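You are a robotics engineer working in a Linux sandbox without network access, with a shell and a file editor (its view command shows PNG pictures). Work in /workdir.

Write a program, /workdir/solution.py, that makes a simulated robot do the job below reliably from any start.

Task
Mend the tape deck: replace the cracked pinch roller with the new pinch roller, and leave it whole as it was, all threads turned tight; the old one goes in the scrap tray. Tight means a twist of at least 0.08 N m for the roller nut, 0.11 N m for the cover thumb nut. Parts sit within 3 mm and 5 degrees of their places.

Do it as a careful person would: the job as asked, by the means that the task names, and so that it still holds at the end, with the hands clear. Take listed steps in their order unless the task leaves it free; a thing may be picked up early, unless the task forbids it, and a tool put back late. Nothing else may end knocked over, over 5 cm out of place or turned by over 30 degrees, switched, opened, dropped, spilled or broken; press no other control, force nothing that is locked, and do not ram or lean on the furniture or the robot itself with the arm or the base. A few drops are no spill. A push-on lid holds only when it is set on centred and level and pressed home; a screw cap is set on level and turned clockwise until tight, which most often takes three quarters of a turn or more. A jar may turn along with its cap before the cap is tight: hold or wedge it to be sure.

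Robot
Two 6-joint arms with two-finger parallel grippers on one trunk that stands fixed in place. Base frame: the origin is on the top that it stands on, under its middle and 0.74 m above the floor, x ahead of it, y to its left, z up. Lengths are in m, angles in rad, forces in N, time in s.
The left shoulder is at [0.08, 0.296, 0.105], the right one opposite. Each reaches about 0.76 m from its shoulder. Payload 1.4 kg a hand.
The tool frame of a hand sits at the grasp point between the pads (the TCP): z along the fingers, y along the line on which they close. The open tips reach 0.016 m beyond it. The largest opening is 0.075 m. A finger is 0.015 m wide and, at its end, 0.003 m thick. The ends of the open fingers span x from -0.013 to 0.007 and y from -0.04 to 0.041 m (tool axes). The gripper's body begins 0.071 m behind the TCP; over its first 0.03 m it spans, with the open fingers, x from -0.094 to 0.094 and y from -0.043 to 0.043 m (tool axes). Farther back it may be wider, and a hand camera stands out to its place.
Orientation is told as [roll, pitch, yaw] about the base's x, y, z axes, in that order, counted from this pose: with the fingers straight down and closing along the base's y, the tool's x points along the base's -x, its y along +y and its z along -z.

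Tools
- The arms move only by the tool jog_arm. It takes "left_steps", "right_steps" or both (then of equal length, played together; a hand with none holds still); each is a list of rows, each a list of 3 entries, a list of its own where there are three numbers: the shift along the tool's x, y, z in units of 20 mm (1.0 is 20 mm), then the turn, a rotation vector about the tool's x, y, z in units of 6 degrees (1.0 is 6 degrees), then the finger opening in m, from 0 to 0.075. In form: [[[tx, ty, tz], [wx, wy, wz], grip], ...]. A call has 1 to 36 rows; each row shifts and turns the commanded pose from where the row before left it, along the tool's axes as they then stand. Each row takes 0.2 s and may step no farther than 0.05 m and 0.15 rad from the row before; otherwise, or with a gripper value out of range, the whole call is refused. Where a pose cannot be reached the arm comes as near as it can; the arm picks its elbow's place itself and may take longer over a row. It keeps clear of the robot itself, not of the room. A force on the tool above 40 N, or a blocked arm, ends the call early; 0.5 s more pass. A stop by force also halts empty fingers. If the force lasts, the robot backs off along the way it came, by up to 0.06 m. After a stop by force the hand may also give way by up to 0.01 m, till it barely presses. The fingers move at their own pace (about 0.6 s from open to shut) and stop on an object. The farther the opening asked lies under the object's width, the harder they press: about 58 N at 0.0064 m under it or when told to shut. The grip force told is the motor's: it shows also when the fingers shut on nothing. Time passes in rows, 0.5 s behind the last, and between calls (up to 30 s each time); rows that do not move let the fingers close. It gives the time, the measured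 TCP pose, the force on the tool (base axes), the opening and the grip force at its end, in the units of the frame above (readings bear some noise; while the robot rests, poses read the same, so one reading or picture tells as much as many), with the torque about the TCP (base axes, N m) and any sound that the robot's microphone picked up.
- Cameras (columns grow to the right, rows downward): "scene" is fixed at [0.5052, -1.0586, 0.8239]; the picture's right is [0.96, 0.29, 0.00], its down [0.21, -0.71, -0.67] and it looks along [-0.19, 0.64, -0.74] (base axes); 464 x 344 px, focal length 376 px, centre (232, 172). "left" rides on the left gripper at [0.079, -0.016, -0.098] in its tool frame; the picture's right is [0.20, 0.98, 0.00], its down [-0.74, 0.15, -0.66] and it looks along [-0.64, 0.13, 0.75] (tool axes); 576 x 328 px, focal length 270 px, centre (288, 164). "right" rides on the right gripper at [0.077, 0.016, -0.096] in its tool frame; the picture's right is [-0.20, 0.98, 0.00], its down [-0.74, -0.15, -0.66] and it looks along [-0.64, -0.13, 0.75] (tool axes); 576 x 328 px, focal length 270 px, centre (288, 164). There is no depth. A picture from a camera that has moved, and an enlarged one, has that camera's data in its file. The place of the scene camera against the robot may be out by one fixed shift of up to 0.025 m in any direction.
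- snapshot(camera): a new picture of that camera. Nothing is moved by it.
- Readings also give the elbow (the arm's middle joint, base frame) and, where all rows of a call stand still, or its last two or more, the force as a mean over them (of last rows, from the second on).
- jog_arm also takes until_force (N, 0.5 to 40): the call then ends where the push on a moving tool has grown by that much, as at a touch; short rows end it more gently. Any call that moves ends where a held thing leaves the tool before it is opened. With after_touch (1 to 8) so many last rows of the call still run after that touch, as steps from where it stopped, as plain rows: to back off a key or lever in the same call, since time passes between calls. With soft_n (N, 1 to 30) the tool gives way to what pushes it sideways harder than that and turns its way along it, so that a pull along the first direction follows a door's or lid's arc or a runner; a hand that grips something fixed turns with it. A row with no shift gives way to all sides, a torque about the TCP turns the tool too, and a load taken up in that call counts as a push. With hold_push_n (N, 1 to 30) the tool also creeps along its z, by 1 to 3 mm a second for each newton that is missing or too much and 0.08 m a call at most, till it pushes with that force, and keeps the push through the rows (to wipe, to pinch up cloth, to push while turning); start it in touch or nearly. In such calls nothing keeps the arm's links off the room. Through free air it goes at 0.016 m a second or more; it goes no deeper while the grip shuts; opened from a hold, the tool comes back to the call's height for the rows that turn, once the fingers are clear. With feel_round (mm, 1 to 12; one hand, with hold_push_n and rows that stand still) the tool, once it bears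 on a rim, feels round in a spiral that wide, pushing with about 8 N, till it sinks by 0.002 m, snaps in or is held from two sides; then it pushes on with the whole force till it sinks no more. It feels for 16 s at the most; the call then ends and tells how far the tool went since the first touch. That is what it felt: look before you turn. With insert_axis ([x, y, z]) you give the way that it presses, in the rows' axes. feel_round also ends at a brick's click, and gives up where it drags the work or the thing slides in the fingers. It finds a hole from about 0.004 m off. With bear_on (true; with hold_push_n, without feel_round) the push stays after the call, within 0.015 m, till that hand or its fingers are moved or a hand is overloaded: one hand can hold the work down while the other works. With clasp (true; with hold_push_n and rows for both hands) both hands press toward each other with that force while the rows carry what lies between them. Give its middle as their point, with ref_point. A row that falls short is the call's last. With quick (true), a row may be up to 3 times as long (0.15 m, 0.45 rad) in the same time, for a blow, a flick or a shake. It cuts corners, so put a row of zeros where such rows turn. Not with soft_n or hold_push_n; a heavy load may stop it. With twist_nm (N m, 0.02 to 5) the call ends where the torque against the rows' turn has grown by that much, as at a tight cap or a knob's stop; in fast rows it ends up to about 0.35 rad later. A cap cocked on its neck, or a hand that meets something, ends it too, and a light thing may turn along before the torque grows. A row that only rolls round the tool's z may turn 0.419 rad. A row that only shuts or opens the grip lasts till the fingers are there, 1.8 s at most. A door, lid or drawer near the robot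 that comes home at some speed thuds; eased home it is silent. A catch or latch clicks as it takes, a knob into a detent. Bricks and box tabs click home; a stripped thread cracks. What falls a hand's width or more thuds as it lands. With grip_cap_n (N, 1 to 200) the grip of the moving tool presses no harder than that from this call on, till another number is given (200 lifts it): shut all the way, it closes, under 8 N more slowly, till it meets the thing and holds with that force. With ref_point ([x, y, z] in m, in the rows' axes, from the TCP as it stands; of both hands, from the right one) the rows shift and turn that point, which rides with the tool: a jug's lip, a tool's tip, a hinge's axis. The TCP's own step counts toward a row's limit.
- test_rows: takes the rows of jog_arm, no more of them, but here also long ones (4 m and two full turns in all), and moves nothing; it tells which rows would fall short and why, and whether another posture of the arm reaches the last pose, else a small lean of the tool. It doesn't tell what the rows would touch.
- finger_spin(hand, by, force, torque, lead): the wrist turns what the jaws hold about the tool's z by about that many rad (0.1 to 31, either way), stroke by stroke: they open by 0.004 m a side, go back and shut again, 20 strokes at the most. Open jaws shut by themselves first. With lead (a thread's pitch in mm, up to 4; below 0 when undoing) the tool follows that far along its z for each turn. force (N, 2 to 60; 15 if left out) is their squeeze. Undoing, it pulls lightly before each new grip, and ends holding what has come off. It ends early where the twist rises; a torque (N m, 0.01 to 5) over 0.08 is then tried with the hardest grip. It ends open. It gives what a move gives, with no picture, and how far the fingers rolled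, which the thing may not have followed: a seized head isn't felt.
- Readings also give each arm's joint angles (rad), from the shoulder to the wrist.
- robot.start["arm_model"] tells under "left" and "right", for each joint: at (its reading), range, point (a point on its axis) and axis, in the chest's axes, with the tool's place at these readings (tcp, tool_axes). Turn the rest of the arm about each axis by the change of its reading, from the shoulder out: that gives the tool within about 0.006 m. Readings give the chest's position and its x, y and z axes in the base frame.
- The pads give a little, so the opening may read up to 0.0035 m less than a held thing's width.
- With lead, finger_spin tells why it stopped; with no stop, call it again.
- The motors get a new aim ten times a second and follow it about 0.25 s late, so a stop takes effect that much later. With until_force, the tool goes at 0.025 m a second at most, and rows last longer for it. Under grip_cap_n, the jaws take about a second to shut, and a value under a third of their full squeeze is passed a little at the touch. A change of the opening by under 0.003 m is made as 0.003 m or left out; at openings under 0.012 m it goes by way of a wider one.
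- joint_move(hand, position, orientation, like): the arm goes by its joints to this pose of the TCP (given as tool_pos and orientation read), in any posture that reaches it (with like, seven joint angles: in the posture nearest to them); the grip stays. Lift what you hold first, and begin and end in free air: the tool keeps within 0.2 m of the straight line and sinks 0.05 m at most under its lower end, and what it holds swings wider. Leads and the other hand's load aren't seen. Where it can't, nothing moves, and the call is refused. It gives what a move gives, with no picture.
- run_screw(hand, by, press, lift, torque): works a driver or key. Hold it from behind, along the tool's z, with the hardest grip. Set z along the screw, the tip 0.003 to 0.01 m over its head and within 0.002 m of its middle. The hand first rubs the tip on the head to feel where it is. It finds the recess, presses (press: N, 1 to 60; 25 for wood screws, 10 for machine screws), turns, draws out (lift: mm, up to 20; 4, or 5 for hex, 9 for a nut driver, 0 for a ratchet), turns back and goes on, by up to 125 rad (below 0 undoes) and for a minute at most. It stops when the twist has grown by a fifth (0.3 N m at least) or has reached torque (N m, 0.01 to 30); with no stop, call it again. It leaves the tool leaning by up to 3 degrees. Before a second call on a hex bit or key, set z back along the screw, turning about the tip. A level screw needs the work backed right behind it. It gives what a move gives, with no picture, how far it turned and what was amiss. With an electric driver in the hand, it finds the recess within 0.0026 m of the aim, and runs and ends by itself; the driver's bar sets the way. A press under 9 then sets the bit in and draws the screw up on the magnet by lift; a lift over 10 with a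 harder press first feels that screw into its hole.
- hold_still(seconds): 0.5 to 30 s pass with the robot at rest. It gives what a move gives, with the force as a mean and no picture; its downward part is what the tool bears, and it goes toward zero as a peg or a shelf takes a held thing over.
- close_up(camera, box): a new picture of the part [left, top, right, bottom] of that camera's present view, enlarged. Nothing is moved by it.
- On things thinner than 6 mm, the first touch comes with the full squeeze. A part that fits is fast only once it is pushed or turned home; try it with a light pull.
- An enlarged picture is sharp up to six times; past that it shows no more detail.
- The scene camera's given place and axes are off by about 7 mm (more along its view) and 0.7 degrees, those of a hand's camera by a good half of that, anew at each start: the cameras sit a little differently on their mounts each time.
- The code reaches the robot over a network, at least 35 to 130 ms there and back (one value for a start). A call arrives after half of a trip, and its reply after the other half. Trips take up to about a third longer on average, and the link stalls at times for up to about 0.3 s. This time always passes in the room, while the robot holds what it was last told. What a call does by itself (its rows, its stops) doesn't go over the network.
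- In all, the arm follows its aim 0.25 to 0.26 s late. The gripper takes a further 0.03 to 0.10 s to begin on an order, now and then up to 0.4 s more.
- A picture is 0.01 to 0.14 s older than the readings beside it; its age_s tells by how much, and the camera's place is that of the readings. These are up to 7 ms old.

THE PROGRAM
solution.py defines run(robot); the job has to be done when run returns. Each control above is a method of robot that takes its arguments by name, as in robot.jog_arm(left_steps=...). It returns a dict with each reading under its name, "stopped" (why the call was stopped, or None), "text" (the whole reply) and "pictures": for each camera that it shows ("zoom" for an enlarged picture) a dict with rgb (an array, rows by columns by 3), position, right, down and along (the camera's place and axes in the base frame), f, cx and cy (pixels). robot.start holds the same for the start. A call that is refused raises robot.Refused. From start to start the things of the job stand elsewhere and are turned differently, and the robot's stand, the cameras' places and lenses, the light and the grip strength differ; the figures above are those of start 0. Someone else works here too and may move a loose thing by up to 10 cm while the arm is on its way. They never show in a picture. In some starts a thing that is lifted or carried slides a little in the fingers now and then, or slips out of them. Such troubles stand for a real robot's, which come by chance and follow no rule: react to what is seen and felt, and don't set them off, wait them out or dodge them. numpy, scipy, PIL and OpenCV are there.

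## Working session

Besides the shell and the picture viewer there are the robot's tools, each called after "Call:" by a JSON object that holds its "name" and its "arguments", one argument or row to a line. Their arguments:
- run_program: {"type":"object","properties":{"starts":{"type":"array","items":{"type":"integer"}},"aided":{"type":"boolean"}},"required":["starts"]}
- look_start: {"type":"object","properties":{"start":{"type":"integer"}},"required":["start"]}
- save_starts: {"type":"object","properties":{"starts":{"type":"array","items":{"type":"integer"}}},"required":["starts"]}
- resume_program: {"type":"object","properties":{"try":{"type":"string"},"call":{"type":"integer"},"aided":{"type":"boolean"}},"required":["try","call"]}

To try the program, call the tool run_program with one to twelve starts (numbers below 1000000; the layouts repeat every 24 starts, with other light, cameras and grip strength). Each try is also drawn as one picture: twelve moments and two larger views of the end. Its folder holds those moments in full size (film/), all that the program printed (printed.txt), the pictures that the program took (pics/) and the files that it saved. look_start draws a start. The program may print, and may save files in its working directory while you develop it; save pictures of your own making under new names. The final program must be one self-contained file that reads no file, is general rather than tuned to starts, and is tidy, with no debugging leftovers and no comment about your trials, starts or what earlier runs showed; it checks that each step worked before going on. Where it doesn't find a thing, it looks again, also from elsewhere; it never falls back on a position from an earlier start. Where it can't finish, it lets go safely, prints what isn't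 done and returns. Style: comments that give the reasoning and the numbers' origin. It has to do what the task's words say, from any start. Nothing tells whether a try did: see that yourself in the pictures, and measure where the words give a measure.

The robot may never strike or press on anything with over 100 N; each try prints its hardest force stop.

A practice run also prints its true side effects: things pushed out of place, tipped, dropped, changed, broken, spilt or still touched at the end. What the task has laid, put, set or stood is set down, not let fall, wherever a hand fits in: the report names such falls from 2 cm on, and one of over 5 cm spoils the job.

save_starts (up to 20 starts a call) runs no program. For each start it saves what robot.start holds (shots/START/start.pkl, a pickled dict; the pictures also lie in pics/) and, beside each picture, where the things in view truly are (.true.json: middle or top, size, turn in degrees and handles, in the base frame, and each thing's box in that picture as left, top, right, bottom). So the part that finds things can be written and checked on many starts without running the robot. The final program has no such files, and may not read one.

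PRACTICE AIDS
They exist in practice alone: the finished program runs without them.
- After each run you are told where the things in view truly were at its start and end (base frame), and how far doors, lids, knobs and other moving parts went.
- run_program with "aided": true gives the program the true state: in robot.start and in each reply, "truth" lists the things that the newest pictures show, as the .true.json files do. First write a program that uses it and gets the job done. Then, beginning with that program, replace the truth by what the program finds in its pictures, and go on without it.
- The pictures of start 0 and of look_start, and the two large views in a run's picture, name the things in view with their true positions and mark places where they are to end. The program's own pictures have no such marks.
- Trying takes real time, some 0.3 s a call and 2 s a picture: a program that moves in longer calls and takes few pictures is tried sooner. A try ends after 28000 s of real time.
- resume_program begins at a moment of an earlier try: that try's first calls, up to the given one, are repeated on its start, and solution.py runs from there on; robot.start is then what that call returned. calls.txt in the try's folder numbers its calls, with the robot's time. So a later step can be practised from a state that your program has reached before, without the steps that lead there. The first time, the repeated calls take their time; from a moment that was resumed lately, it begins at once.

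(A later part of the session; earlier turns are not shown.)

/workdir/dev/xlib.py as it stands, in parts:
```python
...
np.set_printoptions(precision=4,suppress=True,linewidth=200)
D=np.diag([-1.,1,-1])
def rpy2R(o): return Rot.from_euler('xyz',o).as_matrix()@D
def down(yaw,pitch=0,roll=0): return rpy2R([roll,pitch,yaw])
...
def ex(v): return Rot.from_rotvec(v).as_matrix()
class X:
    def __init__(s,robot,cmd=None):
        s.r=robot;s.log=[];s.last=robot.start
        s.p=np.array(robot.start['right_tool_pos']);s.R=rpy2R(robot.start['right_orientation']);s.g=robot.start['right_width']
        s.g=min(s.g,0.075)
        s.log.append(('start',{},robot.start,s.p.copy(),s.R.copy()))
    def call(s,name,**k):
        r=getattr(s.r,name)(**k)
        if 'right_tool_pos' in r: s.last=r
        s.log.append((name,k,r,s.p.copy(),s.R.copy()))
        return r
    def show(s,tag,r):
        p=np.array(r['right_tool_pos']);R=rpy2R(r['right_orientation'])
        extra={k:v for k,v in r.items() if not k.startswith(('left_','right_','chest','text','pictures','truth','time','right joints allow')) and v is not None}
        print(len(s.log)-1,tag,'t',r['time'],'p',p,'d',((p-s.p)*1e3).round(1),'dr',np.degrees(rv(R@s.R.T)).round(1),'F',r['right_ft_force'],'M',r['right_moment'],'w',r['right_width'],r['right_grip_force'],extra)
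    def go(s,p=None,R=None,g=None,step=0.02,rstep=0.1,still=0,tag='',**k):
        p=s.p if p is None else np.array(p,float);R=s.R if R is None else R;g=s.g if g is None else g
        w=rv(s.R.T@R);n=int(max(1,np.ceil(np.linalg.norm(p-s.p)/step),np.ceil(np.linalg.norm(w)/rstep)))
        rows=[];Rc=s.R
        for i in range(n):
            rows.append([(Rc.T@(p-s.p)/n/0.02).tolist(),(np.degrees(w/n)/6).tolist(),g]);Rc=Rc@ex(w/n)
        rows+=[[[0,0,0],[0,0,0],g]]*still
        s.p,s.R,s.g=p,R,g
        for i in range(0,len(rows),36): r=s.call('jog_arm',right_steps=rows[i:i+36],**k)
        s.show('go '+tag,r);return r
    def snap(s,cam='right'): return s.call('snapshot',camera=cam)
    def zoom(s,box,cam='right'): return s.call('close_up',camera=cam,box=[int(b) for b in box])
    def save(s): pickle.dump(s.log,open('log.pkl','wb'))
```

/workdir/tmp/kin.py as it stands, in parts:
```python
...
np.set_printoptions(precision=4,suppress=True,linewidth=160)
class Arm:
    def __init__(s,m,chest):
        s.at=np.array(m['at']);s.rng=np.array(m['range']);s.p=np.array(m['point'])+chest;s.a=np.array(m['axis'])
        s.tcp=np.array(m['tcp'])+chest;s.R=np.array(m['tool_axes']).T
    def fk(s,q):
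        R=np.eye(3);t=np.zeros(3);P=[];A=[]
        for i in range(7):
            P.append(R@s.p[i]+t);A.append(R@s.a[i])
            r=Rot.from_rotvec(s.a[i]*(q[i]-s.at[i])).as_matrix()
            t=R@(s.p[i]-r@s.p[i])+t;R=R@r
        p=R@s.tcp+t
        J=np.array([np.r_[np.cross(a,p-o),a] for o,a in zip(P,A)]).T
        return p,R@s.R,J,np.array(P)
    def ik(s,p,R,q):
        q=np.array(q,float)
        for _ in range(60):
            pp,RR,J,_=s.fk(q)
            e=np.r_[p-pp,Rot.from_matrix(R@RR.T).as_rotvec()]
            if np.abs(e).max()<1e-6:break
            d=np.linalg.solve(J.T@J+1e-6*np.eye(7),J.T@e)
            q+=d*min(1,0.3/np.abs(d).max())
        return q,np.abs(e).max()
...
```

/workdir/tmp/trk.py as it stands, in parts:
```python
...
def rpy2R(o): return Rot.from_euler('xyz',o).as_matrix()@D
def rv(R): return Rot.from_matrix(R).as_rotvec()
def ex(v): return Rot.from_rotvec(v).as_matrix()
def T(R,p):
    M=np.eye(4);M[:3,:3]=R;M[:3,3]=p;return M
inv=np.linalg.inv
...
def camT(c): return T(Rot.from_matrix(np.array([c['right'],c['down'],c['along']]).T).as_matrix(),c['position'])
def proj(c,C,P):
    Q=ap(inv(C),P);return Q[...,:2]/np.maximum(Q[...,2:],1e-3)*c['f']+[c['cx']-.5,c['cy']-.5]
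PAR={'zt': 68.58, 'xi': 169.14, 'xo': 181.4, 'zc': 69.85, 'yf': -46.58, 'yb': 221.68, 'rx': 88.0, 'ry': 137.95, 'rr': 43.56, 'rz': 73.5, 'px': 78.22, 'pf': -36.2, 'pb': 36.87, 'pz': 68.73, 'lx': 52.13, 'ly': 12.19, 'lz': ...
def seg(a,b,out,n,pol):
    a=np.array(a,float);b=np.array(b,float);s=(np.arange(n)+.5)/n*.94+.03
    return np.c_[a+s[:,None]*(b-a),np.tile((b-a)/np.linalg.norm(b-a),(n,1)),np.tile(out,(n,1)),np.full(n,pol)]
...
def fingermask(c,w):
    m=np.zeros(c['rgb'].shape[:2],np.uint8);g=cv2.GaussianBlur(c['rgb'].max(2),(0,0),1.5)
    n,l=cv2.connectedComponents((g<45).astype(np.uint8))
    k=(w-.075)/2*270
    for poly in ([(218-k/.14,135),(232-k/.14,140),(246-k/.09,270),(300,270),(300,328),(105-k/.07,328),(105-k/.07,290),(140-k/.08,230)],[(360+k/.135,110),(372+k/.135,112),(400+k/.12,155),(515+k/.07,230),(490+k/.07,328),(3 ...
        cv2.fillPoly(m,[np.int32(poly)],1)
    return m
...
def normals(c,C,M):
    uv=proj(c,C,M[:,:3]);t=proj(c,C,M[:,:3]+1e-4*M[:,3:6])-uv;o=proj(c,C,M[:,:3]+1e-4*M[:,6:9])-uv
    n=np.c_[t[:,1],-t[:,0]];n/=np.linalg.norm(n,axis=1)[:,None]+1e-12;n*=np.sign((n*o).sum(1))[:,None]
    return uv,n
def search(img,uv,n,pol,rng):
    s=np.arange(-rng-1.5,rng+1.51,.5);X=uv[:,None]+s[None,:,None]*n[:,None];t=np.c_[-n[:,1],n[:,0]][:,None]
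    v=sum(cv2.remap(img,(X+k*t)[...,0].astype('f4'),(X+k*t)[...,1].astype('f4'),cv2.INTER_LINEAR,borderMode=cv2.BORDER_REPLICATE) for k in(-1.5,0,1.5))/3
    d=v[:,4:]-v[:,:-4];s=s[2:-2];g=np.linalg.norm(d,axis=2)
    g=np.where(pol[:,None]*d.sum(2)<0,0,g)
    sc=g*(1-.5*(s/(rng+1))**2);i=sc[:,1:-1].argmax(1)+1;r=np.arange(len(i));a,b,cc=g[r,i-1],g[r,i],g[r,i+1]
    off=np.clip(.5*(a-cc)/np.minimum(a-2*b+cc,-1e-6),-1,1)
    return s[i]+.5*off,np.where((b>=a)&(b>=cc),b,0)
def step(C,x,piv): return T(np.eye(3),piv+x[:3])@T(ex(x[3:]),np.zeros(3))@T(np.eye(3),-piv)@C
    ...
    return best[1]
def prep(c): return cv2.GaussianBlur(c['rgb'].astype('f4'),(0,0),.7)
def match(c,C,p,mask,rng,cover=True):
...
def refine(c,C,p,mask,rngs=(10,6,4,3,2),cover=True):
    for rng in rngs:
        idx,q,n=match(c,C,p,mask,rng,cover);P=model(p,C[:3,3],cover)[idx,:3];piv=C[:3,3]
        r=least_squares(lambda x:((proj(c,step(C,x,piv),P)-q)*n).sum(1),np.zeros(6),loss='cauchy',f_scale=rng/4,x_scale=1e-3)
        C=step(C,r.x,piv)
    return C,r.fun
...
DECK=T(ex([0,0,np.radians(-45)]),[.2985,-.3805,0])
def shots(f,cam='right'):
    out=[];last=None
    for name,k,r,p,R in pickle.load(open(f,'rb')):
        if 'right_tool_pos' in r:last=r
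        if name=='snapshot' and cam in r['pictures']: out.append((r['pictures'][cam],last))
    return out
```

View /workdir/tmp/a.png

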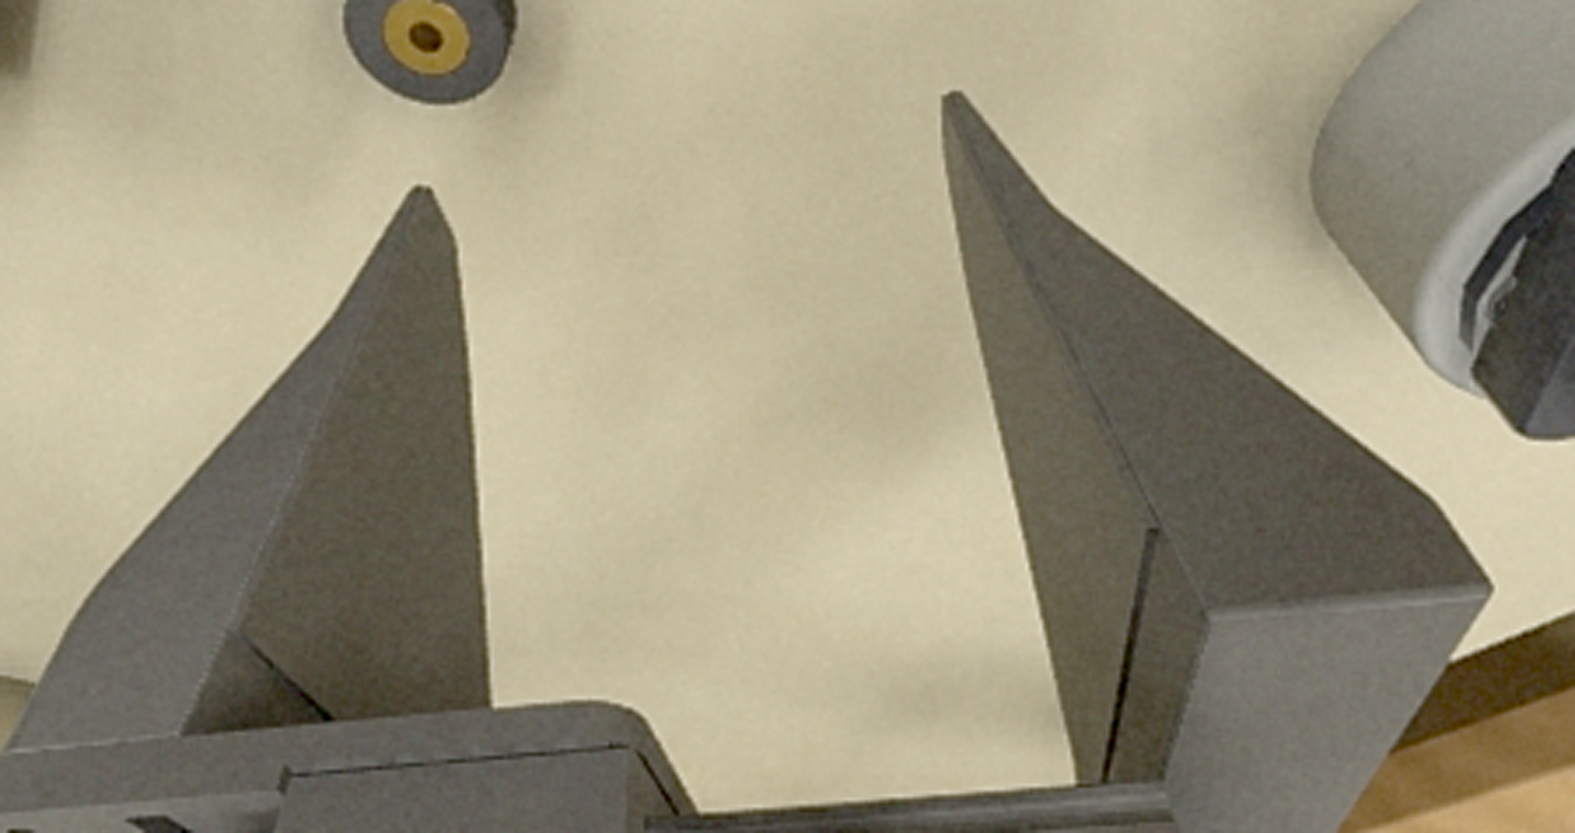

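```bash
cd /workdir; cat > tmp/fing2.py <<'E'
from trk import *
import os
D_=[]
def add(s,c,r): D_.append((s,c,r['right_width'],inv(T(rpy2R(r['right_orientation']),r['right_tool_pos']))@camT(c)))
for s in (1,2,3,5,8,12):
  L=pickle.load(open(f'runs/006_start{s}/log.pkl','rb'))
  for name,k,r,p,R in L[-18:-3]:
    if 'right_tool_pos' in r:last=r
    if name=='snapshot':add(s,r['pictures']['right'],last)
    if name=='close_up':add(s,r['pictures']['zoom'],last)
c,M0=D_[0][1],D_[0][3]
def tri(obs):
    f=lambda x:np.concatenate([proj(c,M0,np.array([[x[0],x[3]+sg*(w/2+x[1]),x[2]]]))[0]-uv for sg,w,uv in obs]+[[x[3]*1e2]])
    r=least_squares(f,[0,0,0,0],x_scale=1e-3);return r.x*1e3,abs(r.fun).max()
print('A',tri([(-1,.075,(211,145)),(1,.075,(367,121)),(-1,.03,(252.5,138.8)),(1,.03,(321,128))]))
print('B',tri([(-1,.075,(187.5,183)),(1,.075,(394.8,155)),(-1,.03,(234.5,177.2)),(1,.03,(339,162.5))]))
print('C',tri([(-1,.075,(123.5,254.8)),(-1,.045,(163.2,248.8)),(1,.045,(443,242.5)),(1,.03,(416,244.5))]))
print('D',tri([(-1,.075,(216,145.5)),(1,.075,(361.5,121.5)),(-1,.03,(257,138.5)),(1,.03,(315.8,128.8))]))
print('E',tri([(-1,.075,(222.2,159)),(1,.075,(361.2,136.8)),(-1,.045,(248.2,153.8)),(1,.06,(346,135.8))]))
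print('F',tri([(-1,.075,(229.8,264.8)),(1,.075,(383.8,251.5)),(-1,.03,(271.5,264.8)),(1,.06,(368.5,252.5))]))
pickle.dump(D_,open('tmp/fd.pkl','wb'))
E
python3 tmp/fing2.py
```

```text
A (array([ 2.628,  2.677, 15.508,  0.475]), np.float64(1.3075266984452298))
B (array([  2.403,   7.978, -11.553,   0.282]), np.float64(1.9860038795070523))
C (array([  4.413,  21.761, -50.752,   3.457]), np.float64(13.571571401497124))
D (array([ 2.049,  0.284, 16.092,  0.332]), np.float64(0.5063920748337267))
E (array([-7.145,  0.235, 16.706,  0.102]), np.float64(2.036550569049922))
F (array([-47.754,   2.325, -25.563,  -0.53 ]), np.float64(2.5981752722473743))
```

```bash
cd /workdir; cat > tmp/fing3.py <<'E'
from trk import *
import os
D_=pickle.load(open('tmp/fd.pkl','rb'))
for s in range(24):
    if s in(1,2,3,5,8,12,16):continue
    r=pickle.load(open(f'shots/{s}/start.pkl','rb'));c=r['pictures']['right'];D_.append((s,c,r['right_width'],inv(T(rpy2R(r['right_orientation']),r['right_tool_pos']))@camT(c)))
ids=sorted({d[0] for d in D_})
F=np.array([[2.6,2.7,15.5],[2.4,8,-11.5],[3,24,-50],[2,0,16],[-7,0,16.5],[-47.7,0,-25.5]])
def fm(F,w):
    L=[]
    for sg in(-1,1):
        V=F*[1,sg,1]+[0,sg*w*500,0];o=(0,sg,0)
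        L+=[seg(V[0],V[1],o,10,1),seg(V[1],V[2],o,14,1),seg(V[3]*.8+V[0]*.2,V[3]*.2+V[0]*.8,(0.3,0,1),2,1)]
        k=-1 if (sg<0 or w>.042) else 0
        for a,b,n in((V[3],V[4],5),(V[4],V[5],20)):
            e=seg(a,b,(0,-sg,0),n,1)
            if not k:e[:,2]=-500
            L.append(e)
    M=np.vstack(L);M[:,:3]/=1e3;return M
X={s:np.zeros(6) for s in ids}
def cam(M0,x): return T(np.eye(3),x[:3]/1e3)@M0@T(ex(np.radians(x[3:])),np.zeros(3))
def mt(d,rng):
    s,c,w,M0=d;C=cam(M0,X[s]);M=fm(F,w);uv,n=normals(c,C,M);z=c['f']/270.2
    ok=(M[:,2]>-.1)&(uv>5).all(1)&(uv<[570,322]).all(1)&((uv[:,1]<255)|(z>1.1));idx=np.flatnonzero(ok)
    dd,g=search(prep(c),uv[idx],n[idx],M[idx,9],int(rng*z));k=g>15
    return idx[k],(uv[idx]+dd[:,None]*n[idx])[k],n[idx][k]
def r1(d,m,F,x): return ((proj(d[1],cam(d[3],x),fm(F,d[2])[m[0],:3])-m[1])*m[2]).sum(1)*270.2/d[1]['f']
for rng in (16,10,6,4,3,2,2):
    ms=[mt(d,rng) for d in D_]
    for s in ids:
        X[s]=least_squares(lambda x:np.concatenate([r1(d,m,F,x) for d,m in zip(D_,ms) if d[0]==s]+[x[:3]/3*.3,x[3:]/.25*.3]),X[s],loss='soft_l1',f_scale=rng/8).x
    if rng>8:continue
    S6=[1,2,3,5,8,12];sel=[(d,m) for d,m in zip(D_,ms) if d[0] in S6]
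    def res(v):
        FF=v[:18].reshape(6,3);xs=dict(zip(S6,v[18:].reshape(-1,6)))
        return np.concatenate([r1(d,m,FF,xs[d[0]]) for d,m in sel]+[(v[:18]-F.ravel())*.3,FF[3:,1]*30]+[np.r_[x[:3]/3,x[3:]/.25*3] for x in xs.values()])
    r=least_squares(res,np.r_[F.ravel(),np.concatenate([X[s] for s in S6])],loss='soft_l1',f_scale=.2,max_nfev=8)
    F=r.x[:18].reshape(6,3);X.update(zip(S6,r.x[18:].reshape(-1,6)));print(rng,np.median(abs(r.fun)))
print(F.round(2))
for s in ids:
    f=np.concatenate([r1(d,m,F,X[s]) for d,m in zip(D_,ms) if d[0]==s]);print(s,X[s].round(2),len(f),np.median(abs(f)).round(2))
A=np.array([X[s] for s in ids]);print(A.mean(0),A.std(0),np.median(A,0))
pickle.dump((F,X),open('tmp/mount.pkl','wb'))
E
time python3 tmp/fing3.py
```

```text
6 0.21111212251847813
4 0.19738462531179304
3 0.1916933745529321
2 0.18175955767612978
2 0.18148212475801
[[  4.23   2.75  15.18]
 [  4.28   7.69 -12.89]
 [  4.37  23.17 -50.35]
 [  3.44   0.12  14.78]
 [ -8.64  -0.06  13.34]
 [-39.21   1.17 -22.77]]
0 [ 5.39 -0.38 -9.59 -0.01 -0.44 -0.12] 62 0.26
1 [ 1.02  0.39 -1.45  0.04 -0.04 -0.55] 660 0.19
2 [-2.5   0.39  1.08  0.32  0.04 -0.01] 678 0.15
3 [-0.81  1.9  -1.31 -0.01 -0.3   0.18] 679 0.14
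4 [-6.67 -1.11  2.21  0.72  0.09 -0.04] 70 0.38
5 [-6.99 -0.82  7.14 -0.14  0.67 -0.02] 656 0.16
6 [ 0.64  5.36 -6.19  0.11  0.   -0.53] 88 0.3
7 [-3.06  5.44 -0.    0.45 -0.08  0.01] 77 0.3
8 [-9.65  1.67  1.44 -0.19 -0.16  0.46] 675 0.27
9 [-10.61  -3.4    8.13   0.47   0.32  -0.15] 69 0.34
10 [ 0.45  0.96  0.22  0.08 -0.18 -0.16] 71 0.27
11 [-3.2  -3.17  2.53  0.09 -0.1  -0.27] 71 0.33
12 [-7.72 -0.5   7.02  0.25  0.89 -0.41] 633 0.21
13 [ 0.2  -0.31 -7.58  0.37  0.27 -0.43] 60 0.28
14 [-2.54  0.02 -0.91  0.55 -0.51 -0.52] 49 0.32
15 [-0.46  2.55 -6.72 -0.03  0.49  0.12] 66 0.35
17 [ 0.04 -0.57 -7.86  0.19  0.5   0.1 ] 52 0.24
18 [-3.76  1.1  -0.25  0.37  0.    0.06] 67 0.24
19 [ 4.19 -4.42 -6.19  0.66 -0.28  0.34] 58 0.27
20 [-7.09 -5.01  3.15  0.17 -0.14  0.02] 64 0.31
21 [-3.99 -1.06 -2.4  -0.15  0.35  0.06] 80 0.29
22 [ 0.67  0.73 -4.16  0.01  0.22 -0.59] 59 0.27
23 [ 1.63  1.03 -9.55  0.3  -0.38 -0.08] 70 0.28
[-2.383  0.035 -1.359  0.201  0.053 -0.11 ] [4.133 2.514 5.108 0.252 0.354 0.28 ] [-2.499  0.023 -0.912  0.17   0.    -0.035]
real	0m42.090s
user	0m44.163s
sys	0m0.328s
```

```bash
cd /workdir; cat > tmp/fing4.py <<'E'
src=open('tmp/fing3.py').read().split('for rng in (16')[0]
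exec(src)
F,X=pickle.load(open('tmp/mount.pkl','rb'))
for s in (3,8):
  for zoom in (0,1):
    acc={}
    for d in D_:
        if d[0]==s and (d[1]['f']>300)==zoom and d[2]>.04:
            m=mt(d,2);f=r1(d,m,F,X[s])
            for i,v in zip(m[0],f):acc.setdefault(i,[]).append(v)
    a=np.array([np.median(acc.get(i,[np.nan])) for i in range(102)]).reshape(2,51)
    for row in a: print(s,zoom,' | '.join(' '.join('%2.0f'%(v*10) if v==v else '.' for v in p) for p in np.split(row,[10,24,26,31])))
d=[d for d in D_ if d[0]==3 and d[1]['f']>300][2]
c=d[1];im=cv2.resize(np.clip((c['rgb'][...,::-1]/255.)**.55*300,0,255).astype('u1'),None,fx=3,fy=3,interpolation=cv2.INTER_CUBIC)
for u in proj(c,cam(d[3],X[3]),fm(F,d[2])[:,:3]): cv2.circle(im,tuple(np.int32(((u+.5)*3-.5)*16)),24,(0,0,255),-1,cv2.LINE_AA,4)
cv2.imwrite('tmp/a.png',im[200:900,200:1500])
E
python3 tmp/fing4.py
```

```text
3 0  0 -1  0 -0  0 -0  0 -0  1  0 | -0 -1 -1 -1 -1 -1 -1 -1 -1 -1 -1 -1 -1  0 |  2  4 |  1 -0 -2 -2  2 |  6  5  3  2  1 -2 -2 -4 -2 -2 -2 -1 -1 -2 -1 -0 -1 -1  0  2
3 0  1  1  2  1  1  1  1  1 -0 -0 |  1  1  1  0  1  0 -1 -1 -0 -0 -1 -0 -1 -1 | -1  1 |  0  3  2  4  3 |  2  1 -0 -2 -0 -4 -6 -5 -5 -3 -2 -2 -2 -1  1  2  3  3  4  5
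3 1 -2 -2 -2 -3 -2 -2 -2 -2 -2 -2 | -3 -3 -3 . . . . . . . . . . . |  1 -1 | -1 -1 -4 -5 -0 |  3  3  1 -0 -2 -3 -4 -4 -3 . . . . . . . . . . .
3 1 -1 -1 -1 -1 -1 -1 -1 -1 -1 -1 |  0 -0 -0 -0 -2 -2 -2 -2 . . . . . . | -1 -4 | -1  0 -0  0  1 |  1 -0 -2 -1 -4 -3 -6 -6 -5 -4 -3 -3  1 . . . . . . .
8 0  1  2  4  1  1  3  4  4  5  4 |  1  4  4  4  4  3  4  4  3  4  4  4  4  7 |  2  2 |  2 -0 -1 -2  2 |  8  6  4  1  1 -1 -1 -1 -5 -1 -2 -3 -1  2 -1 -0  3 -1  1  5
8 0  2 -0 -1  1 -1  2  2  0  0 -1 |  1  1  2  2  2 -1  1  0  1  0 -0 -2 -2 -1 |  4  5 |  5  5  4  2  6 |  6  4  2  2  0 -2 -2 -2 -2 -1 -0  0  1  2  3  3  5  5  5  6
8 1 -3 -3 -3 -3 -2 -2 -5 -5 -4 -4 | -6 . . . . . . . . . . . . . | -0 -2 | -1 -3 -3 -6 -1 |  5  2  1 -1 -2 -2 -5 -5 -5 -4 -2 . . . . . . . . .
8 1 -0 -1 -2 -2 -2 -2 -3 -3 -1 -3 | -3 -3 -3 -5 -5 . . . . . . . . . |  3 -0 |  2  2  2  2  3 |  4  2  1 -0 -2 -3 -4 -5 -4 -3 -2 -2 -1 -0 -0 . . . . .
```

View /workdir/tmp/a.png

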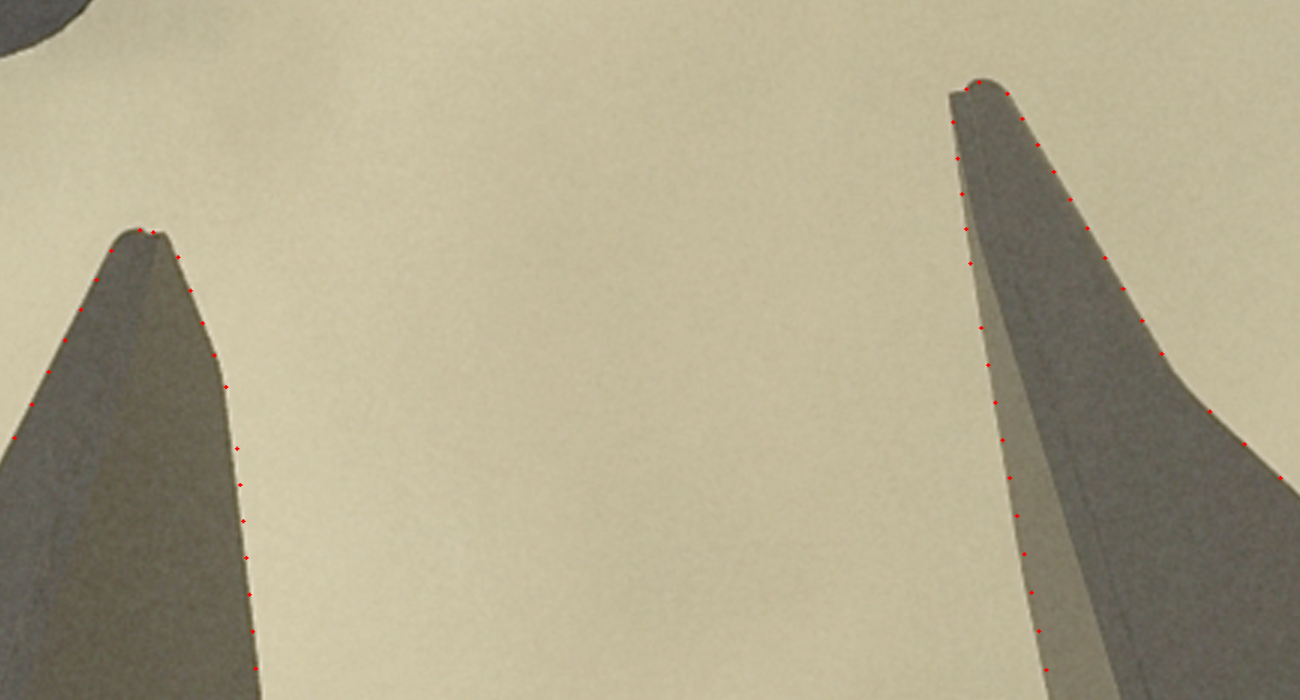

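```bash
cd /workdir; python3 - <<'E'
s=open('tmp/trk.py').read()
s=s.replace("def prep(c): return cv2.GaussianBlur(c['rgb'].astype('f4'),(0,0),.7)","def prep(c): return cv2.GaussianBlur(((c['rgb']/255.)**2.2).astype('f4'),(0,0),.7)")
s=s.replace("    sc=g*(1-.5*(s/(rng+1))**2);i=sc","    lv=(.5*(v[:,4:]+v[:,:-4])).mean(2)+.01;G=g*255/2.2*lv**(1/2.2-1)\n    sc=np.where((g>=np.roll(g,1,1))&(g>=np.roll(g,-1,1)),G,0)*(1-.5*(s/(rng+1))**2);i=sc")
s=s.replace("np.where((b>=a)&(b>=cc),b,0)","np.where((b>=a)&(b>=cc),G[r,i],0)")
open('tmp/trk.py','w').write(s)
s=open('tmp/fing3.py').read()
s=s.replace("F=np.array([[2.6,2.7,15.5],[2.4,8,-11.5],[3,24,-50],[2,0,16],[-7,0,16.5],[-47.7,0,-25.5]])","F=np.array([[4.23,2.75,15.18],[4.28,7.69,-12.89],[4.37,23.17,-50.35],[3.44,0,14.78],[-8.64,0,13.34],[-22,0,-4],[-39.2,0,-22.77]])+[2.6,0,1.1]")
s=s.replace("((V[3],V[4],5),(V[4],V[5],20))","((V[3],V[4],5),(V[4],V[5],10),(V[5],V[6],10))")
s=s.replace("v[:18].reshape(6,3)","v[:21].reshape(7,3)").replace("v[18:]","v[21:]").replace("v[:18]","v[:21]").replace("r.x[:18].reshape(6,3)","r.x[:21].reshape(7,3)").replace("r.x[18:]","r.x[21:]")
s=s.replace("FF[3:,1]*30]","FF[3:,1]*3,[(FF[0,0]-6.8)*100,(FF[0,2]-16.2)*100]]").replace("np.r_[x[:3]/3,x[3:]/.25*3]","np.r_[x[:3]/30,x[3:]/.25*.3]").replace("(v[:21]-F.ravel())*.3","(v[:21]-F.ravel())*.1")
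s=s.replace("(16,10,6,4,3,2,2)","(16,10,6,4,3,2,2,2)").replace("max_nfev=8","max_nfev=20,x_scale='jac'")
open('tmp/fing3.py','w').write(s)
E
python3 tmp/fing3.py | awk 'NR<20 || NR>35'; python3 tmp/fing4.py
```

```text
6 0.158491188939682
4 0.14881499405538004
3 0.1451041013499367
2 0.14445348949497663
2 0.14373021180446593
2 0.14265550783215625
[[  6.8    2.76  16.2 ]
 [  6.86   7.71 -11.99]
 [  6.88  23.29 -49.49]
 [  6.22   0.07  15.46]
 [ -4.14   0.08  15.62]
 [-15.7    0.07   2.85]
 [-16.02   0.06   2.36]]
0 [ 8.33 -0.92 -8.93 -0.07 -0.22 -0.13] 67 0.07
1 [ 3.49  0.38 -0.58  0.07 -0.04 -0.58] 812 0.14
2 [-0.1   0.33  1.94  0.39  0.05 -0.05] 803 0.12
3 [ 1.67  1.99 -0.27 -0.01 -0.33  0.21] 814 0.13
4 [-3.84 -0.96  2.8   0.65  0.04 -0.01] 80 0.07
5 [-4.48 -0.93  8.09 -0.13  0.71 -0.05] 787 0.13
23 [ 4.26  1.21 -9.08  0.3  -0.44 -0.  ] 66 0.07
[ 0.223  0.161 -0.671  0.226  0.002 -0.091] [4.093 2.528 5.256 0.287 0.34  0.264] [ 1.278  0.327  0.273  0.134 -0.039 -0.051]
3 0 -0 -1  0 -0  0 -0  0 -0  1  0 | -1 -1 -1 -1 -1 -1 -1 -1 -1 -1 -1 -1 -1  0 |  1  3 | -1 -1 -0 -0  0 |  1  2 -0  0  1  0  0  1 -0  1  1  1  1  1  1  1  2  1  1  1
3 0  2  0  1  0  0 -0  0  0  0 -0 |  0 -0  1  0 -0 -0 -1 -1 -1 -1 -1 -1 -1 -1 | -0  1 |  1  0  2  0  2 | -0  0 -0 -0 -0  0 -1 -1 -1 -1 -1 -1 -1 -1 -1 -1 -1 -1 -1 -1
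3 1 -2 -2 -1 -2 -1 -1 -1 -1 -1 -2 | -2 -3 -2 . . . . . . . . . . . |  1 -2 | -2 -2 -2 -1 -1 | -1 -1 -1 -1 -1 -1 -1 -1 -1 -1 -1 -1 -1 -1 -1 -1 -1 -1 -1 -1
3 1 -0 -1 -1 -1 -1 -1 -1 -1 -1 -1 |  0  0  0  0 -2 -2 -2 -2 . . . . . . | -0 -2 | -1 -0 -1 -1 -1 | -1 -1 -1 -1 -1 -1 -1 -1 -1 -1 -1 -1 -1 -1 -1 -1 -1 -1 -1 -1
8 0  2  2  2  2  3  3  3  4  4  4 |  3  3  3  3  3  3  4  4  4  4  4  4  4  7 |  0  1 | -1 -1 -1 -0  0 |  1 -1 -0  1 -1 -0 -1 -0  1 -0 -0 -0 -0 -0 -0 -0 -0 -0  0  0
8 0  4 -0  1  1  1  0  1  0 -0 -1 |  1  1  1  1  1  0  0  0  0  0 -0 -0 -1 -1 |  4  6 |  4  3  3  3  1 |  1  0  1  1  1  0 -0  1  1  1  1  1  1  1  1  1  1  1  2  1
8 1 -2 -2 -2 -1 -1 -1 -3 -3 -3 -3 | -5 . . . . . . . . . . . . . |  0 -2 | -3 -3 -2 -2 -1 | -2 -2 -2 -1 -1 -1 -1 -1 -2 -2 -2 -2 -2 -2 -2 -2 -2 -2 -2 -1
8 1  1  0 -0 -0 -1 -1 -1 -1 -1 -3 | -2 -2 -2 -4 -4 -5 -5 . . . . . . . |  5  2 |  2  2  1  1  1 |  0  0  0  0  0  0  0  0  0  0  0  0  0  0  0  0  0  0  0  1
```

```bash
cd /workdir; cat > tmp/jm.py <<'E'
from trk import *
from kin import Arm
F,X=pickle.load(open('tmp/mount.pkl','rb'));PO=pickle.load(open('tmp/poses.pkl','rb'))
def cam(M0,x): return T(np.eye(3),x[:3]/1e3)@M0@T(ex(np.radians(x[3:])),np.zeros(3))
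J=[0,1,3,4,5,6]
for s in (1,2,3,5,8,12):
    L=pickle.load(open(f'runs/006_start{s}/log.pkl','rb'));st=L[0][2];A=Arm(st['arm_model']['right'],np.array(st['chest position']))
    S=shots(f'runs/006_start{s}/log.pkl')[:11];data=[]
    for (c,r),(C,f) in zip(S,PO[s]):
        m=fingermask(c,r['right_width']);C,f=refine(c,C,PAR,m,(3,2,2))
        H=T(rpy2R(r['right_orientation']),r['right_tool_pos']);M=cam(inv(H)@camT(c),X[s]);q=np.array(r['right_joint angles'])
        p,R,_,_=A.fk(q);q2,e=A.ik(H[:3,3],H[:3,:3],q)
        data.append((q2,C@inv(M),H,(p-H[:3,3])*1e3))
    def res(x,mode):
        o=[];Dk=DECK@T(ex([x[9],x[10],x[8]]),[x[6],x[7],x[11]])
        for q,Ht,H,_ in data:
            d=np.zeros(7);d[J]=x[:6];p,R,_,_=A.fk(q+d);G=Dk@Ht@T(np.eye(3),x[12:15])
            o+=[(G[:3,3]-p)*1e3,np.degrees(rv(G[:3,:3]@R.T))*3]
        return np.r_[np.concatenate(o),x[:6]*2,x[6:8]*50,x[8]*10,x[9:11]*(1e3,10)[mode],x[11]*(1e4,50)[mode],x[12:15]*(1e4,100)[mode]]
    for mode in (0,1):
        r=least_squares(res,np.zeros(15),args=(mode,),x_scale=1e-2);e=r.fun[:66].reshape(-1,6)
        print(s,'off',np.degrees(r.x[:6]).round(1),'deck',(r.x[[6,7,11]]*1e3).round(1),np.degrees(r.x[8:11]).round(1),'tcp',(r.x[12:]*1e3).round(1),'rms',(e.std(0)/[1,1,1,3,3,3]).round(2))
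    print('   fk vs read',np.abs([d[3] for d in data]).max(0))
    if s in(2,12):print((e/[1,1,1,3,3,3]).round(1).T)
E
python3 tmp/jm.py
```

```text
1 off [-0.8 -0.3 -0.4 -2.7 -1.9 -5. ] deck [10.8  6.5 -0. ] [-0.4 -0.   0. ] tcp [-0. -0. -0.] rms [0.38 0.51 0.3  0.28 0.14 0.2 ]
1 off [-0.6  0.6  0.1 -3.1 -1.8 -5.1] deck [ 8.7  5.1 -4.7] [-0.2 -0.7  0.8] tcp [-0.1 -0.3  1.1] rms [0.29 0.53 0.31 0.2  0.14 0.19]
   fk vs read [0.3648 0.493  0.492 ]
2 off [ 1.5 -0.2  0.4  1.1  3.2  0.1] deck [-3.2 -3.8  0. ] [ 0.7 -0.  -0. ] tcp [ 0.  0. -0.] rms [0.49 0.63 0.56 0.27 0.15 0.2 ]
2 off [2.2 0.5 0.5 1.3 3.9 0.5] deck [-5.1 -6.1 -4.5] [ 1.1 -1.2  0.5] tcp [ 0.3  0.4 -1.7] rms [0.37 0.56 0.31 0.13 0.11 0.2 ]
   fk vs read [0.5171 0.562  0.5052]
[[-0.2  0.   0.9  0.1 -0.4 -0.4  0.1  0.3 -0.3 -0.2  0.1]
 [-0.9 -0.2  0.9 -0.4 -0.2 -0.1  0.2  0.8  0.8 -0.4 -0.5]
 [ 0.2  0.3 -0.4 -0.1 -0.7  0.  -0.2  0.2  0.3  0.1  0.2]
 [-0.1 -0.1 -0.   0.   0.2  0.1  0.1  0.  -0.1 -0.3 -0. ]
 [-0.  -0.2 -0.1 -0.1  0.1  0.  -0.1 -0.2  0.2  0.2  0. ]
 [-0.1 -0.1  0.2 -0.2 -0.2 -0.  -0.   0.4  0.3 -0.1 -0.2]]
3 off [ 0.3 -0.3 -0.  -0.6 -0.3  1.9] deck [0.5 1.1 0. ] [-0.3 -0.   0. ] tcp [ 0. -0. -0.] rms [0.5  0.55 0.31 0.29 0.13 0.22]
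3 off [ 0.5  0.3  0.5 -0.9 -0.   2. ] deck [-1.1 -0.4 -4.9] [-0.1 -0.7  0.5] tcp [ 0.1 -0.4 -0.4] rms [0.38 0.57 0.36 0.23 0.13 0.22]
   fk vs read [0.4426 0.6559 0.2175]
5 off [ 0.1 -0.3 -0.1 -3.6  1.5  0.1] deck [12.2  7.7  0. ] [-0.5 -0.  -0. ] tcp [ 0.  0. -0.] rms [0.36 0.56 0.56 0.21 0.13 0.21]
5 off [ 0.7  0.2  0.1 -3.5  2.2  0.3] deck [10.7  5.7 -1.3] [-0.2 -1.   0.3] tcp [0.2 0.3 1.2] rms [0.27 0.48 0.27 0.14 0.08 0.21]
   fk vs read [0.5764 0.7303 0.6886]
8 off [-1.3 -0.3  0.2 -0.1 -3.  -0.3] deck [-1.5  0.7 -0. ] [-0.4 -0.   0. ] tcp [0. 0. 0.] rms [0.48 0.55 0.26 0.3  0.13 0.2 ]
8 off [-1.   0.6  0.6 -0.3 -2.8 -0.1] deck [-3.6 -0.8 -5.8] [-0.3 -0.8  0.9] tcp [ 0.2  0.5 -0.4] rms [0.35 0.54 0.24 0.19 0.13 0.2 ]
   fk vs read [0.6331 0.3968 0.2873]
12 off [-1.1 -0.2 -0.7 -4.9 -0.7  0.6] deck [17.8 11.6  0. ] [-0.9  0.   0. ] tcp [ 0. -0.  0.] rms [0.34 0.62 0.38 0.23 0.12 0.22]
12 off [-1.2  0.1 -0.4 -5.1 -0.8  0.5] deck [17.  11.2  1.1] [-0.8 -0.2  0.4] tcp [ 0.4 -0.3  3.7] rms [0.25 0.55 0.37 0.21 0.13 0.22]
   fk vs read [0.3609 0.3252 0.369 ]
[[ 0.3 -0.1  0.4 -0.1 -0.4 -0.2  0.1  0.4 -0.1 -0.2 -0.1]
 [ 0.3 -0.8  0.8 -0.7 -0.1  0.2  0.2  0.7  0.5 -0.7 -0.5]
 [ 0.3  0.7 -0.4 -0.5 -0.4  0.1  0.4  0.1  0.  -0.  -0.4]
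 [-0.1 -0.2 -0.1  0.1  0.3  0.3  0.3  0.  -0.3 -0.3 -0.1]
 [ 0.  -0.1  0.  -0.1 -0.1 -0.1 -0.2 -0.2  0.2  0.2 -0. ]
 [ 0.3 -0.1  0.2 -0.2 -0.2 -0.  -0.   0.3  0.3 -0.3 -0.3]]
```

```bash
cd /workdir
python3 - <<'E'
s=open('dev/xlib.py').read()
k=open('tmp/kin.py').read()
s=s.replace("class X:",k[k.index('class Arm'):k.index('D=np.diag')]+"OUT=open('trace.txt','w')\ndef log(*a): print(*a,file=OUT,flush=True)\nclass X:")
s=s.replace("print(len(s.log)","log(len(s.log)")
s+='''    def arm(s):
        if not hasattr(s,'A'):
            st=s.r.start if 'arm_model' in s.r.start else pickle.load(open('/workdir/shots/0/start.pkl','rb'))
            s.A=Arm(st['arm_model']['right'],np.array(st['chest position']))
        return s.A
    def q(s): return s.arm().ik(np.array(s.last['right_tool_pos']),rpy2R(s.last['right_orientation']),s.last['right_joint angles'])[0]
    def qc(s): return s.arm().ik(s.p,s.R,s.last['right_joint angles'])[0]
    def goq(s,Q,**k):
        rows=[]
        for q in Q:
            p,R,_,_=s.arm().fk(q);rows.append([(s.R.T@(p-s.p)/.02).tolist(),(np.degrees(rv(s.R.T@R))/6).tolist(),s.g]);s.p,s.R=p,R
        return s.call('jog_arm',right_steps=rows,**k)
'''
open('dev/xlib.py','w').write(s)
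E
cat > dev/e3.py <<'E'
def run(robot):
    x=X(robot);J=[0,1,3,4,5,6];one=np.array([1,1,0,1,-1,1,1.])
    f=lambda v:' '.join('%6.1f'%a for a in v[J]*1e3)
    try:
        x.go([x.p[0],x.p[1],0.14]);x.go([0.22,-0.42,0.16],down(np.radians(-20)))
        x.go((.32,-.39,.15),down(np.radians(-45)),still=2)
        q0=x.qc()
        for a in list(range(0,41,4))+list(range(36,-41,-4))+list(range(-36,1,4)):
            x.goq([q0+one*a*1e-3]);log('ramp %4d'%a,f((x.q()-q0)*one),'  lag',f((x.qc()-x.q())*one))
        for i in range(3):
            x.call('hold_still',seconds=2);log('hold     ',f((x.q()-q0)*one))
        for n in (1,2,3,5):
          for a in (30,-30):
            x.goq([q0+one*a*1e-3]*n+[q0]);log('pulse',n,a,f((x.q()-q0)*one))
        for rep in range(4):
            x.goq([q0+one*(-1)**rep*a*(-1)**i*1e-3 for i,a in enumerate(np.linspace(30,0,16)) for _ in range(2)]);log('dither2  ',f((x.q()-q0)*one))
        for rep in range(4):
            x.goq([q0+one*(-1)**rep*a*(-1)**i*1e-3 for i,a in enumerate(np.linspace(36,0,20))]);log('dither1  ',f((x.q()-q0)*one))
        for rep in range(5):
            x.goq([q0]);log('still    ',f((x.q()-q0)*one))
    finally: x.save()
E
cat dev/xlib.py dev/e3.py > solution.py
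```

```text
(no output)
```

Call:
{"name": "run_program", "arguments": {
  "starts": [1],
  "aided": true
}}

```text
start 1: the program ran to its end; ended at 110 s after 68 calls; force stops 0; side effects: none; picture: runs/007_start1/film.png
truly, at the start (base frame, m): new pinch roller middle [0.157, -0.18, 0.007], turned -26.0 degrees; head cover middle [0.298, -0.38, 0.09], turned -45.0 degrees; cover thumb nut middle [0.249, -0.331, 0.116], turned -45.0 degrees; cover thumb nut middle [0.348, -0.43, 0.116], turned -45.0 degrees; deck scrap top [0.493, -0.567, 0.004], turned -54.0 degrees; tape deck middle [0.361, -0.318, 0.062], turned -45.0 degrees; scrap tray middle [0.493, -0.567, 0.013], turned -54.0 degrees
truly, at the end (base frame, m): new pinch roller middle [0.157, -0.18, 0.007], turned -26.0 degrees; head cover middle [0.298, -0.38, 0.09], turned -45.0 degrees; cover thumb nut middle [0.348, -0.43, 0.116], turned -45.0 degrees; deck scrap top [0.493, -0.567, 0.004], turned -54.0 degrees; tape deck middle [0.361, -0.318, 0.062], turned -45.0 degrees; scrap tray middle [0.493, -0.567, 0.013], turned -54.0 degrees; leaflet middle [0.633, -0.158, 0.133], turned -51.0 degrees
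```

```bash
cd /workdir; tail -n +4 $(ls -d runs/*|tail -1)/trace.txt
```

```text
ramp    0   -6.6  -14.1   22.2   -5.3   -9.7   -9.0   lag    6.6   14.1  -22.2    5.3    9.7    9.0
ramp    4   -5.3  -14.2   22.3   -3.4   -8.9   -7.7   lag    9.3   18.2  -18.3    7.4   12.9   11.7
ramp    8    0.6   -7.0   20.7   -2.6   -2.3   -2.9   lag    7.4   15.0  -12.7   10.6   10.3   10.9
ramp   12    3.4   -5.6   19.7    4.3    0.3    1.0   lag    8.6   17.6   -7.7    7.7   11.7   11.0
ramp   16    4.4   -0.7   20.7    6.1   -0.3    1.0   lag   11.6   16.7   -4.7    9.9   16.3   15.0
ramp   20   12.1    7.6   19.9    7.3    6.8    4.7   lag    7.9   12.4    0.1   12.7   13.2   15.3
ramp   24   14.8    9.7   19.1   13.4   10.8    9.4   lag    9.2   14.3    4.9   10.6   13.2   14.6
ramp   28   17.0   11.2   21.2   20.3   15.5   16.6   lag   11.0   16.8    6.8    7.7   12.5   11.4
ramp   32   20.3   14.6   20.7   25.1   18.5   17.0   lag   11.7   17.4   11.3    6.9   13.5   15.0
ramp   36   28.5   18.6   23.8   27.6   24.0   23.3   lag    7.5   17.4   12.2    8.4   12.0   12.7
ramp   40   31.2   19.4   32.3   33.8   28.2   26.0   lag    8.8   20.6    7.7    6.2   11.8   14.0
ramp   36   31.3   18.7   33.6   36.2   29.0   26.1   lag    4.7   17.3    2.4   -0.2    7.0    9.9
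ramp   32   30.3   21.0   33.6   34.8   27.3   27.0   lag    1.7   11.0   -1.6   -2.8    4.7    5.0
ramp   28   27.4   20.1   33.9   34.2   27.3   26.1   lag    0.6    7.9   -5.9   -6.2    0.7    1.9
ramp   24   25.8   18.7   35.1   34.9   25.5   25.5   lag   -1.8    5.3  -11.1  -10.9   -1.5   -1.5
ramp   20   26.6   19.2   34.3   29.2   25.3   26.3   lag   -6.6    0.8  -14.3   -9.2   -5.3   -6.3
ramp   16   27.4   19.6   33.1   27.5   27.1   27.2   lag  -11.4   -3.6  -17.1  -11.5  -11.1  -11.2
ramp   12   22.8   19.1   32.4   24.6   26.3   26.5   lag  -10.8   -7.1  -20.4  -12.6  -14.3  -14.5
ramp    8   15.4   18.8   30.3   20.6   20.3   21.0   lag   -7.4  -10.8  -22.3  -12.6  -12.3  -13.0
ramp    4   14.5   19.3   17.4   10.8   19.3   20.2   lag  -10.5  -15.3  -13.4   -6.8  -15.3  -16.2
ramp    0   10.4   18.5   16.8    8.0   15.4   15.9   lag  -10.4  -18.5  -16.8   -8.0  -15.4  -15.9
ramp   -4    4.9   18.1   13.0    5.4    9.8    4.4   lag   -8.9  -22.1  -17.0   -9.4  -13.8   -8.4
ramp   -8    3.8   15.9    8.2    0.5    7.4    5.3   lag  -11.8  -23.9  -16.2   -8.5  -15.4  -13.3
ramp  -12   -1.2   12.1    5.2   -4.1    1.9    3.3   lag  -10.8  -24.1  -17.2   -7.9  -13.9  -15.3
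ramp  -16   -4.8    7.3   -0.1   -7.6   -0.6   -4.2   lag  -11.2  -23.3  -15.9   -8.4  -15.4  -11.8
ramp  -20   -6.6    2.0   -2.4  -10.5   -4.2   -3.0   lag  -13.5  -22.0  -17.6   -9.5  -15.8  -17.0
ramp  -24  -14.7   -9.0   -0.3   -9.6   -9.8   -8.1   lag   -9.3  -15.0  -23.7  -14.4  -14.2  -15.9
ramp  -28  -17.4   -9.7   -8.6  -16.9  -14.5  -15.7   lag  -10.6  -18.3  -19.4  -11.1  -13.5  -12.3
ramp  -32  -19.2  -10.6  -16.9  -24.5  -16.0  -19.5   lag  -12.8  -21.4  -15.1   -7.5  -16.0  -12.5
ramp  -36  -27.1  -12.7  -20.6  -28.8  -22.9  -25.4   lag   -8.9  -23.3  -15.4   -7.2  -13.1  -10.6
ramp  -40  -26.8  -20.4  -21.1  -29.1  -21.0  -23.1   lag  -13.2  -19.6  -18.9  -10.9  -19.0  -16.9
ramp  -36  -33.1  -20.7  -21.0  -28.4  -29.2  -26.3   lag   -2.9  -15.3  -15.0   -7.6   -6.8   -9.7
ramp  -32  -31.4  -19.8  -22.0  -28.6  -29.2  -27.7   lag   -0.6  -12.2  -10.0   -3.4   -2.8   -4.3
ramp  -28  -30.3  -19.6  -22.2  -28.6  -29.2  -26.5   lag    2.3   -8.4   -5.8    0.6    1.2   -1.5
ramp  -24  -28.4  -19.1  -22.9  -29.4  -27.3  -26.7   lag    4.4   -4.9   -1.1    5.4    3.3    2.7
ramp  -20  -28.7  -19.0  -22.6  -29.0  -27.3  -27.0   lag    8.7   -1.0    2.6    9.0    7.3    7.0
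ramp  -16  -27.6  -18.5  -23.3  -26.1  -27.2  -26.9   lag   11.6    2.5    7.3   10.1   11.2   10.9
ramp  -12  -21.0  -18.2  -23.5  -22.9  -23.8  -22.3   lag    9.0    6.2   11.5   10.9   11.8   10.3
ramp   -8  -17.5  -17.5  -23.4  -20.6  -22.2  -22.8   lag    9.5    9.5   15.4   12.6   14.2   14.8
ramp   -4  -14.9  -16.2  -23.2  -19.9  -17.0  -16.3   lag   10.9   12.2   19.2   15.9   13.0   12.3
ramp    0  -11.0  -16.2   -9.3   -7.7  -12.3  -12.4   lag   11.0   16.2    9.3    7.7   12.3   12.4
hold        -8.2  -14.8   -9.7   -7.1  -11.4  -11.6
hold        -7.5  -16.2   -6.5   -5.3  -11.3  -10.9
hold        -7.4  -14.6   -7.3   -6.3  -12.1  -12.8
pulse 1 30    8.9    4.4    5.3    3.5    1.8    3.5
pulse 1 -30   -9.3    1.7   -0.4   -4.4   -4.5   -3.7
pulse 2 30   10.1   10.7   18.1   13.2    8.6    8.7
pulse 2 -30  -12.4  -13.5   -4.9   -7.4   -8.5  -10.8
pulse 3 30   11.6   12.7   21.5   15.7   12.7   15.2
pulse 3 -30  -11.7  -18.3   -4.9  -10.8  -12.3  -13.1
pulse 5 30   10.6   15.5   20.2   15.6   16.4   14.2
pulse 5 -30   -7.2  -16.3   -6.7   -7.6   -8.9   -7.6
dither2      2.0    1.1    5.3   -0.2    0.5    0.6
dither2     -1.8    1.3    6.5    2.4   -0.1    1.8
dither2      2.2    3.4   -0.2   -3.8    1.4    1.8
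dither2     -0.9   -0.4    6.2    4.1    1.5    0.7
dither1     -0.7    0.6    5.7    0.6    0.9   -3.1
dither1     -1.5   -0.0   -0.0   -1.9   -0.8   -2.9
dither1     -0.1    0.5    6.7    0.7    2.7    1.5
dither1      0.4    0.1    1.2   -4.1   -0.0   -3.0
still        0.4    0.1    1.2   -4.1   -0.0   -3.0
still        0.5    0.4    0.8   -4.2   -0.0   -2.9
still        0.8    0.6    0.2   -4.6   -0.0   -4.6
still        0.8    0.6    0.2   -4.6   -0.0   -4.6
still        0.8    0.6    0.2   -4.6   -0.0   -4.6
```

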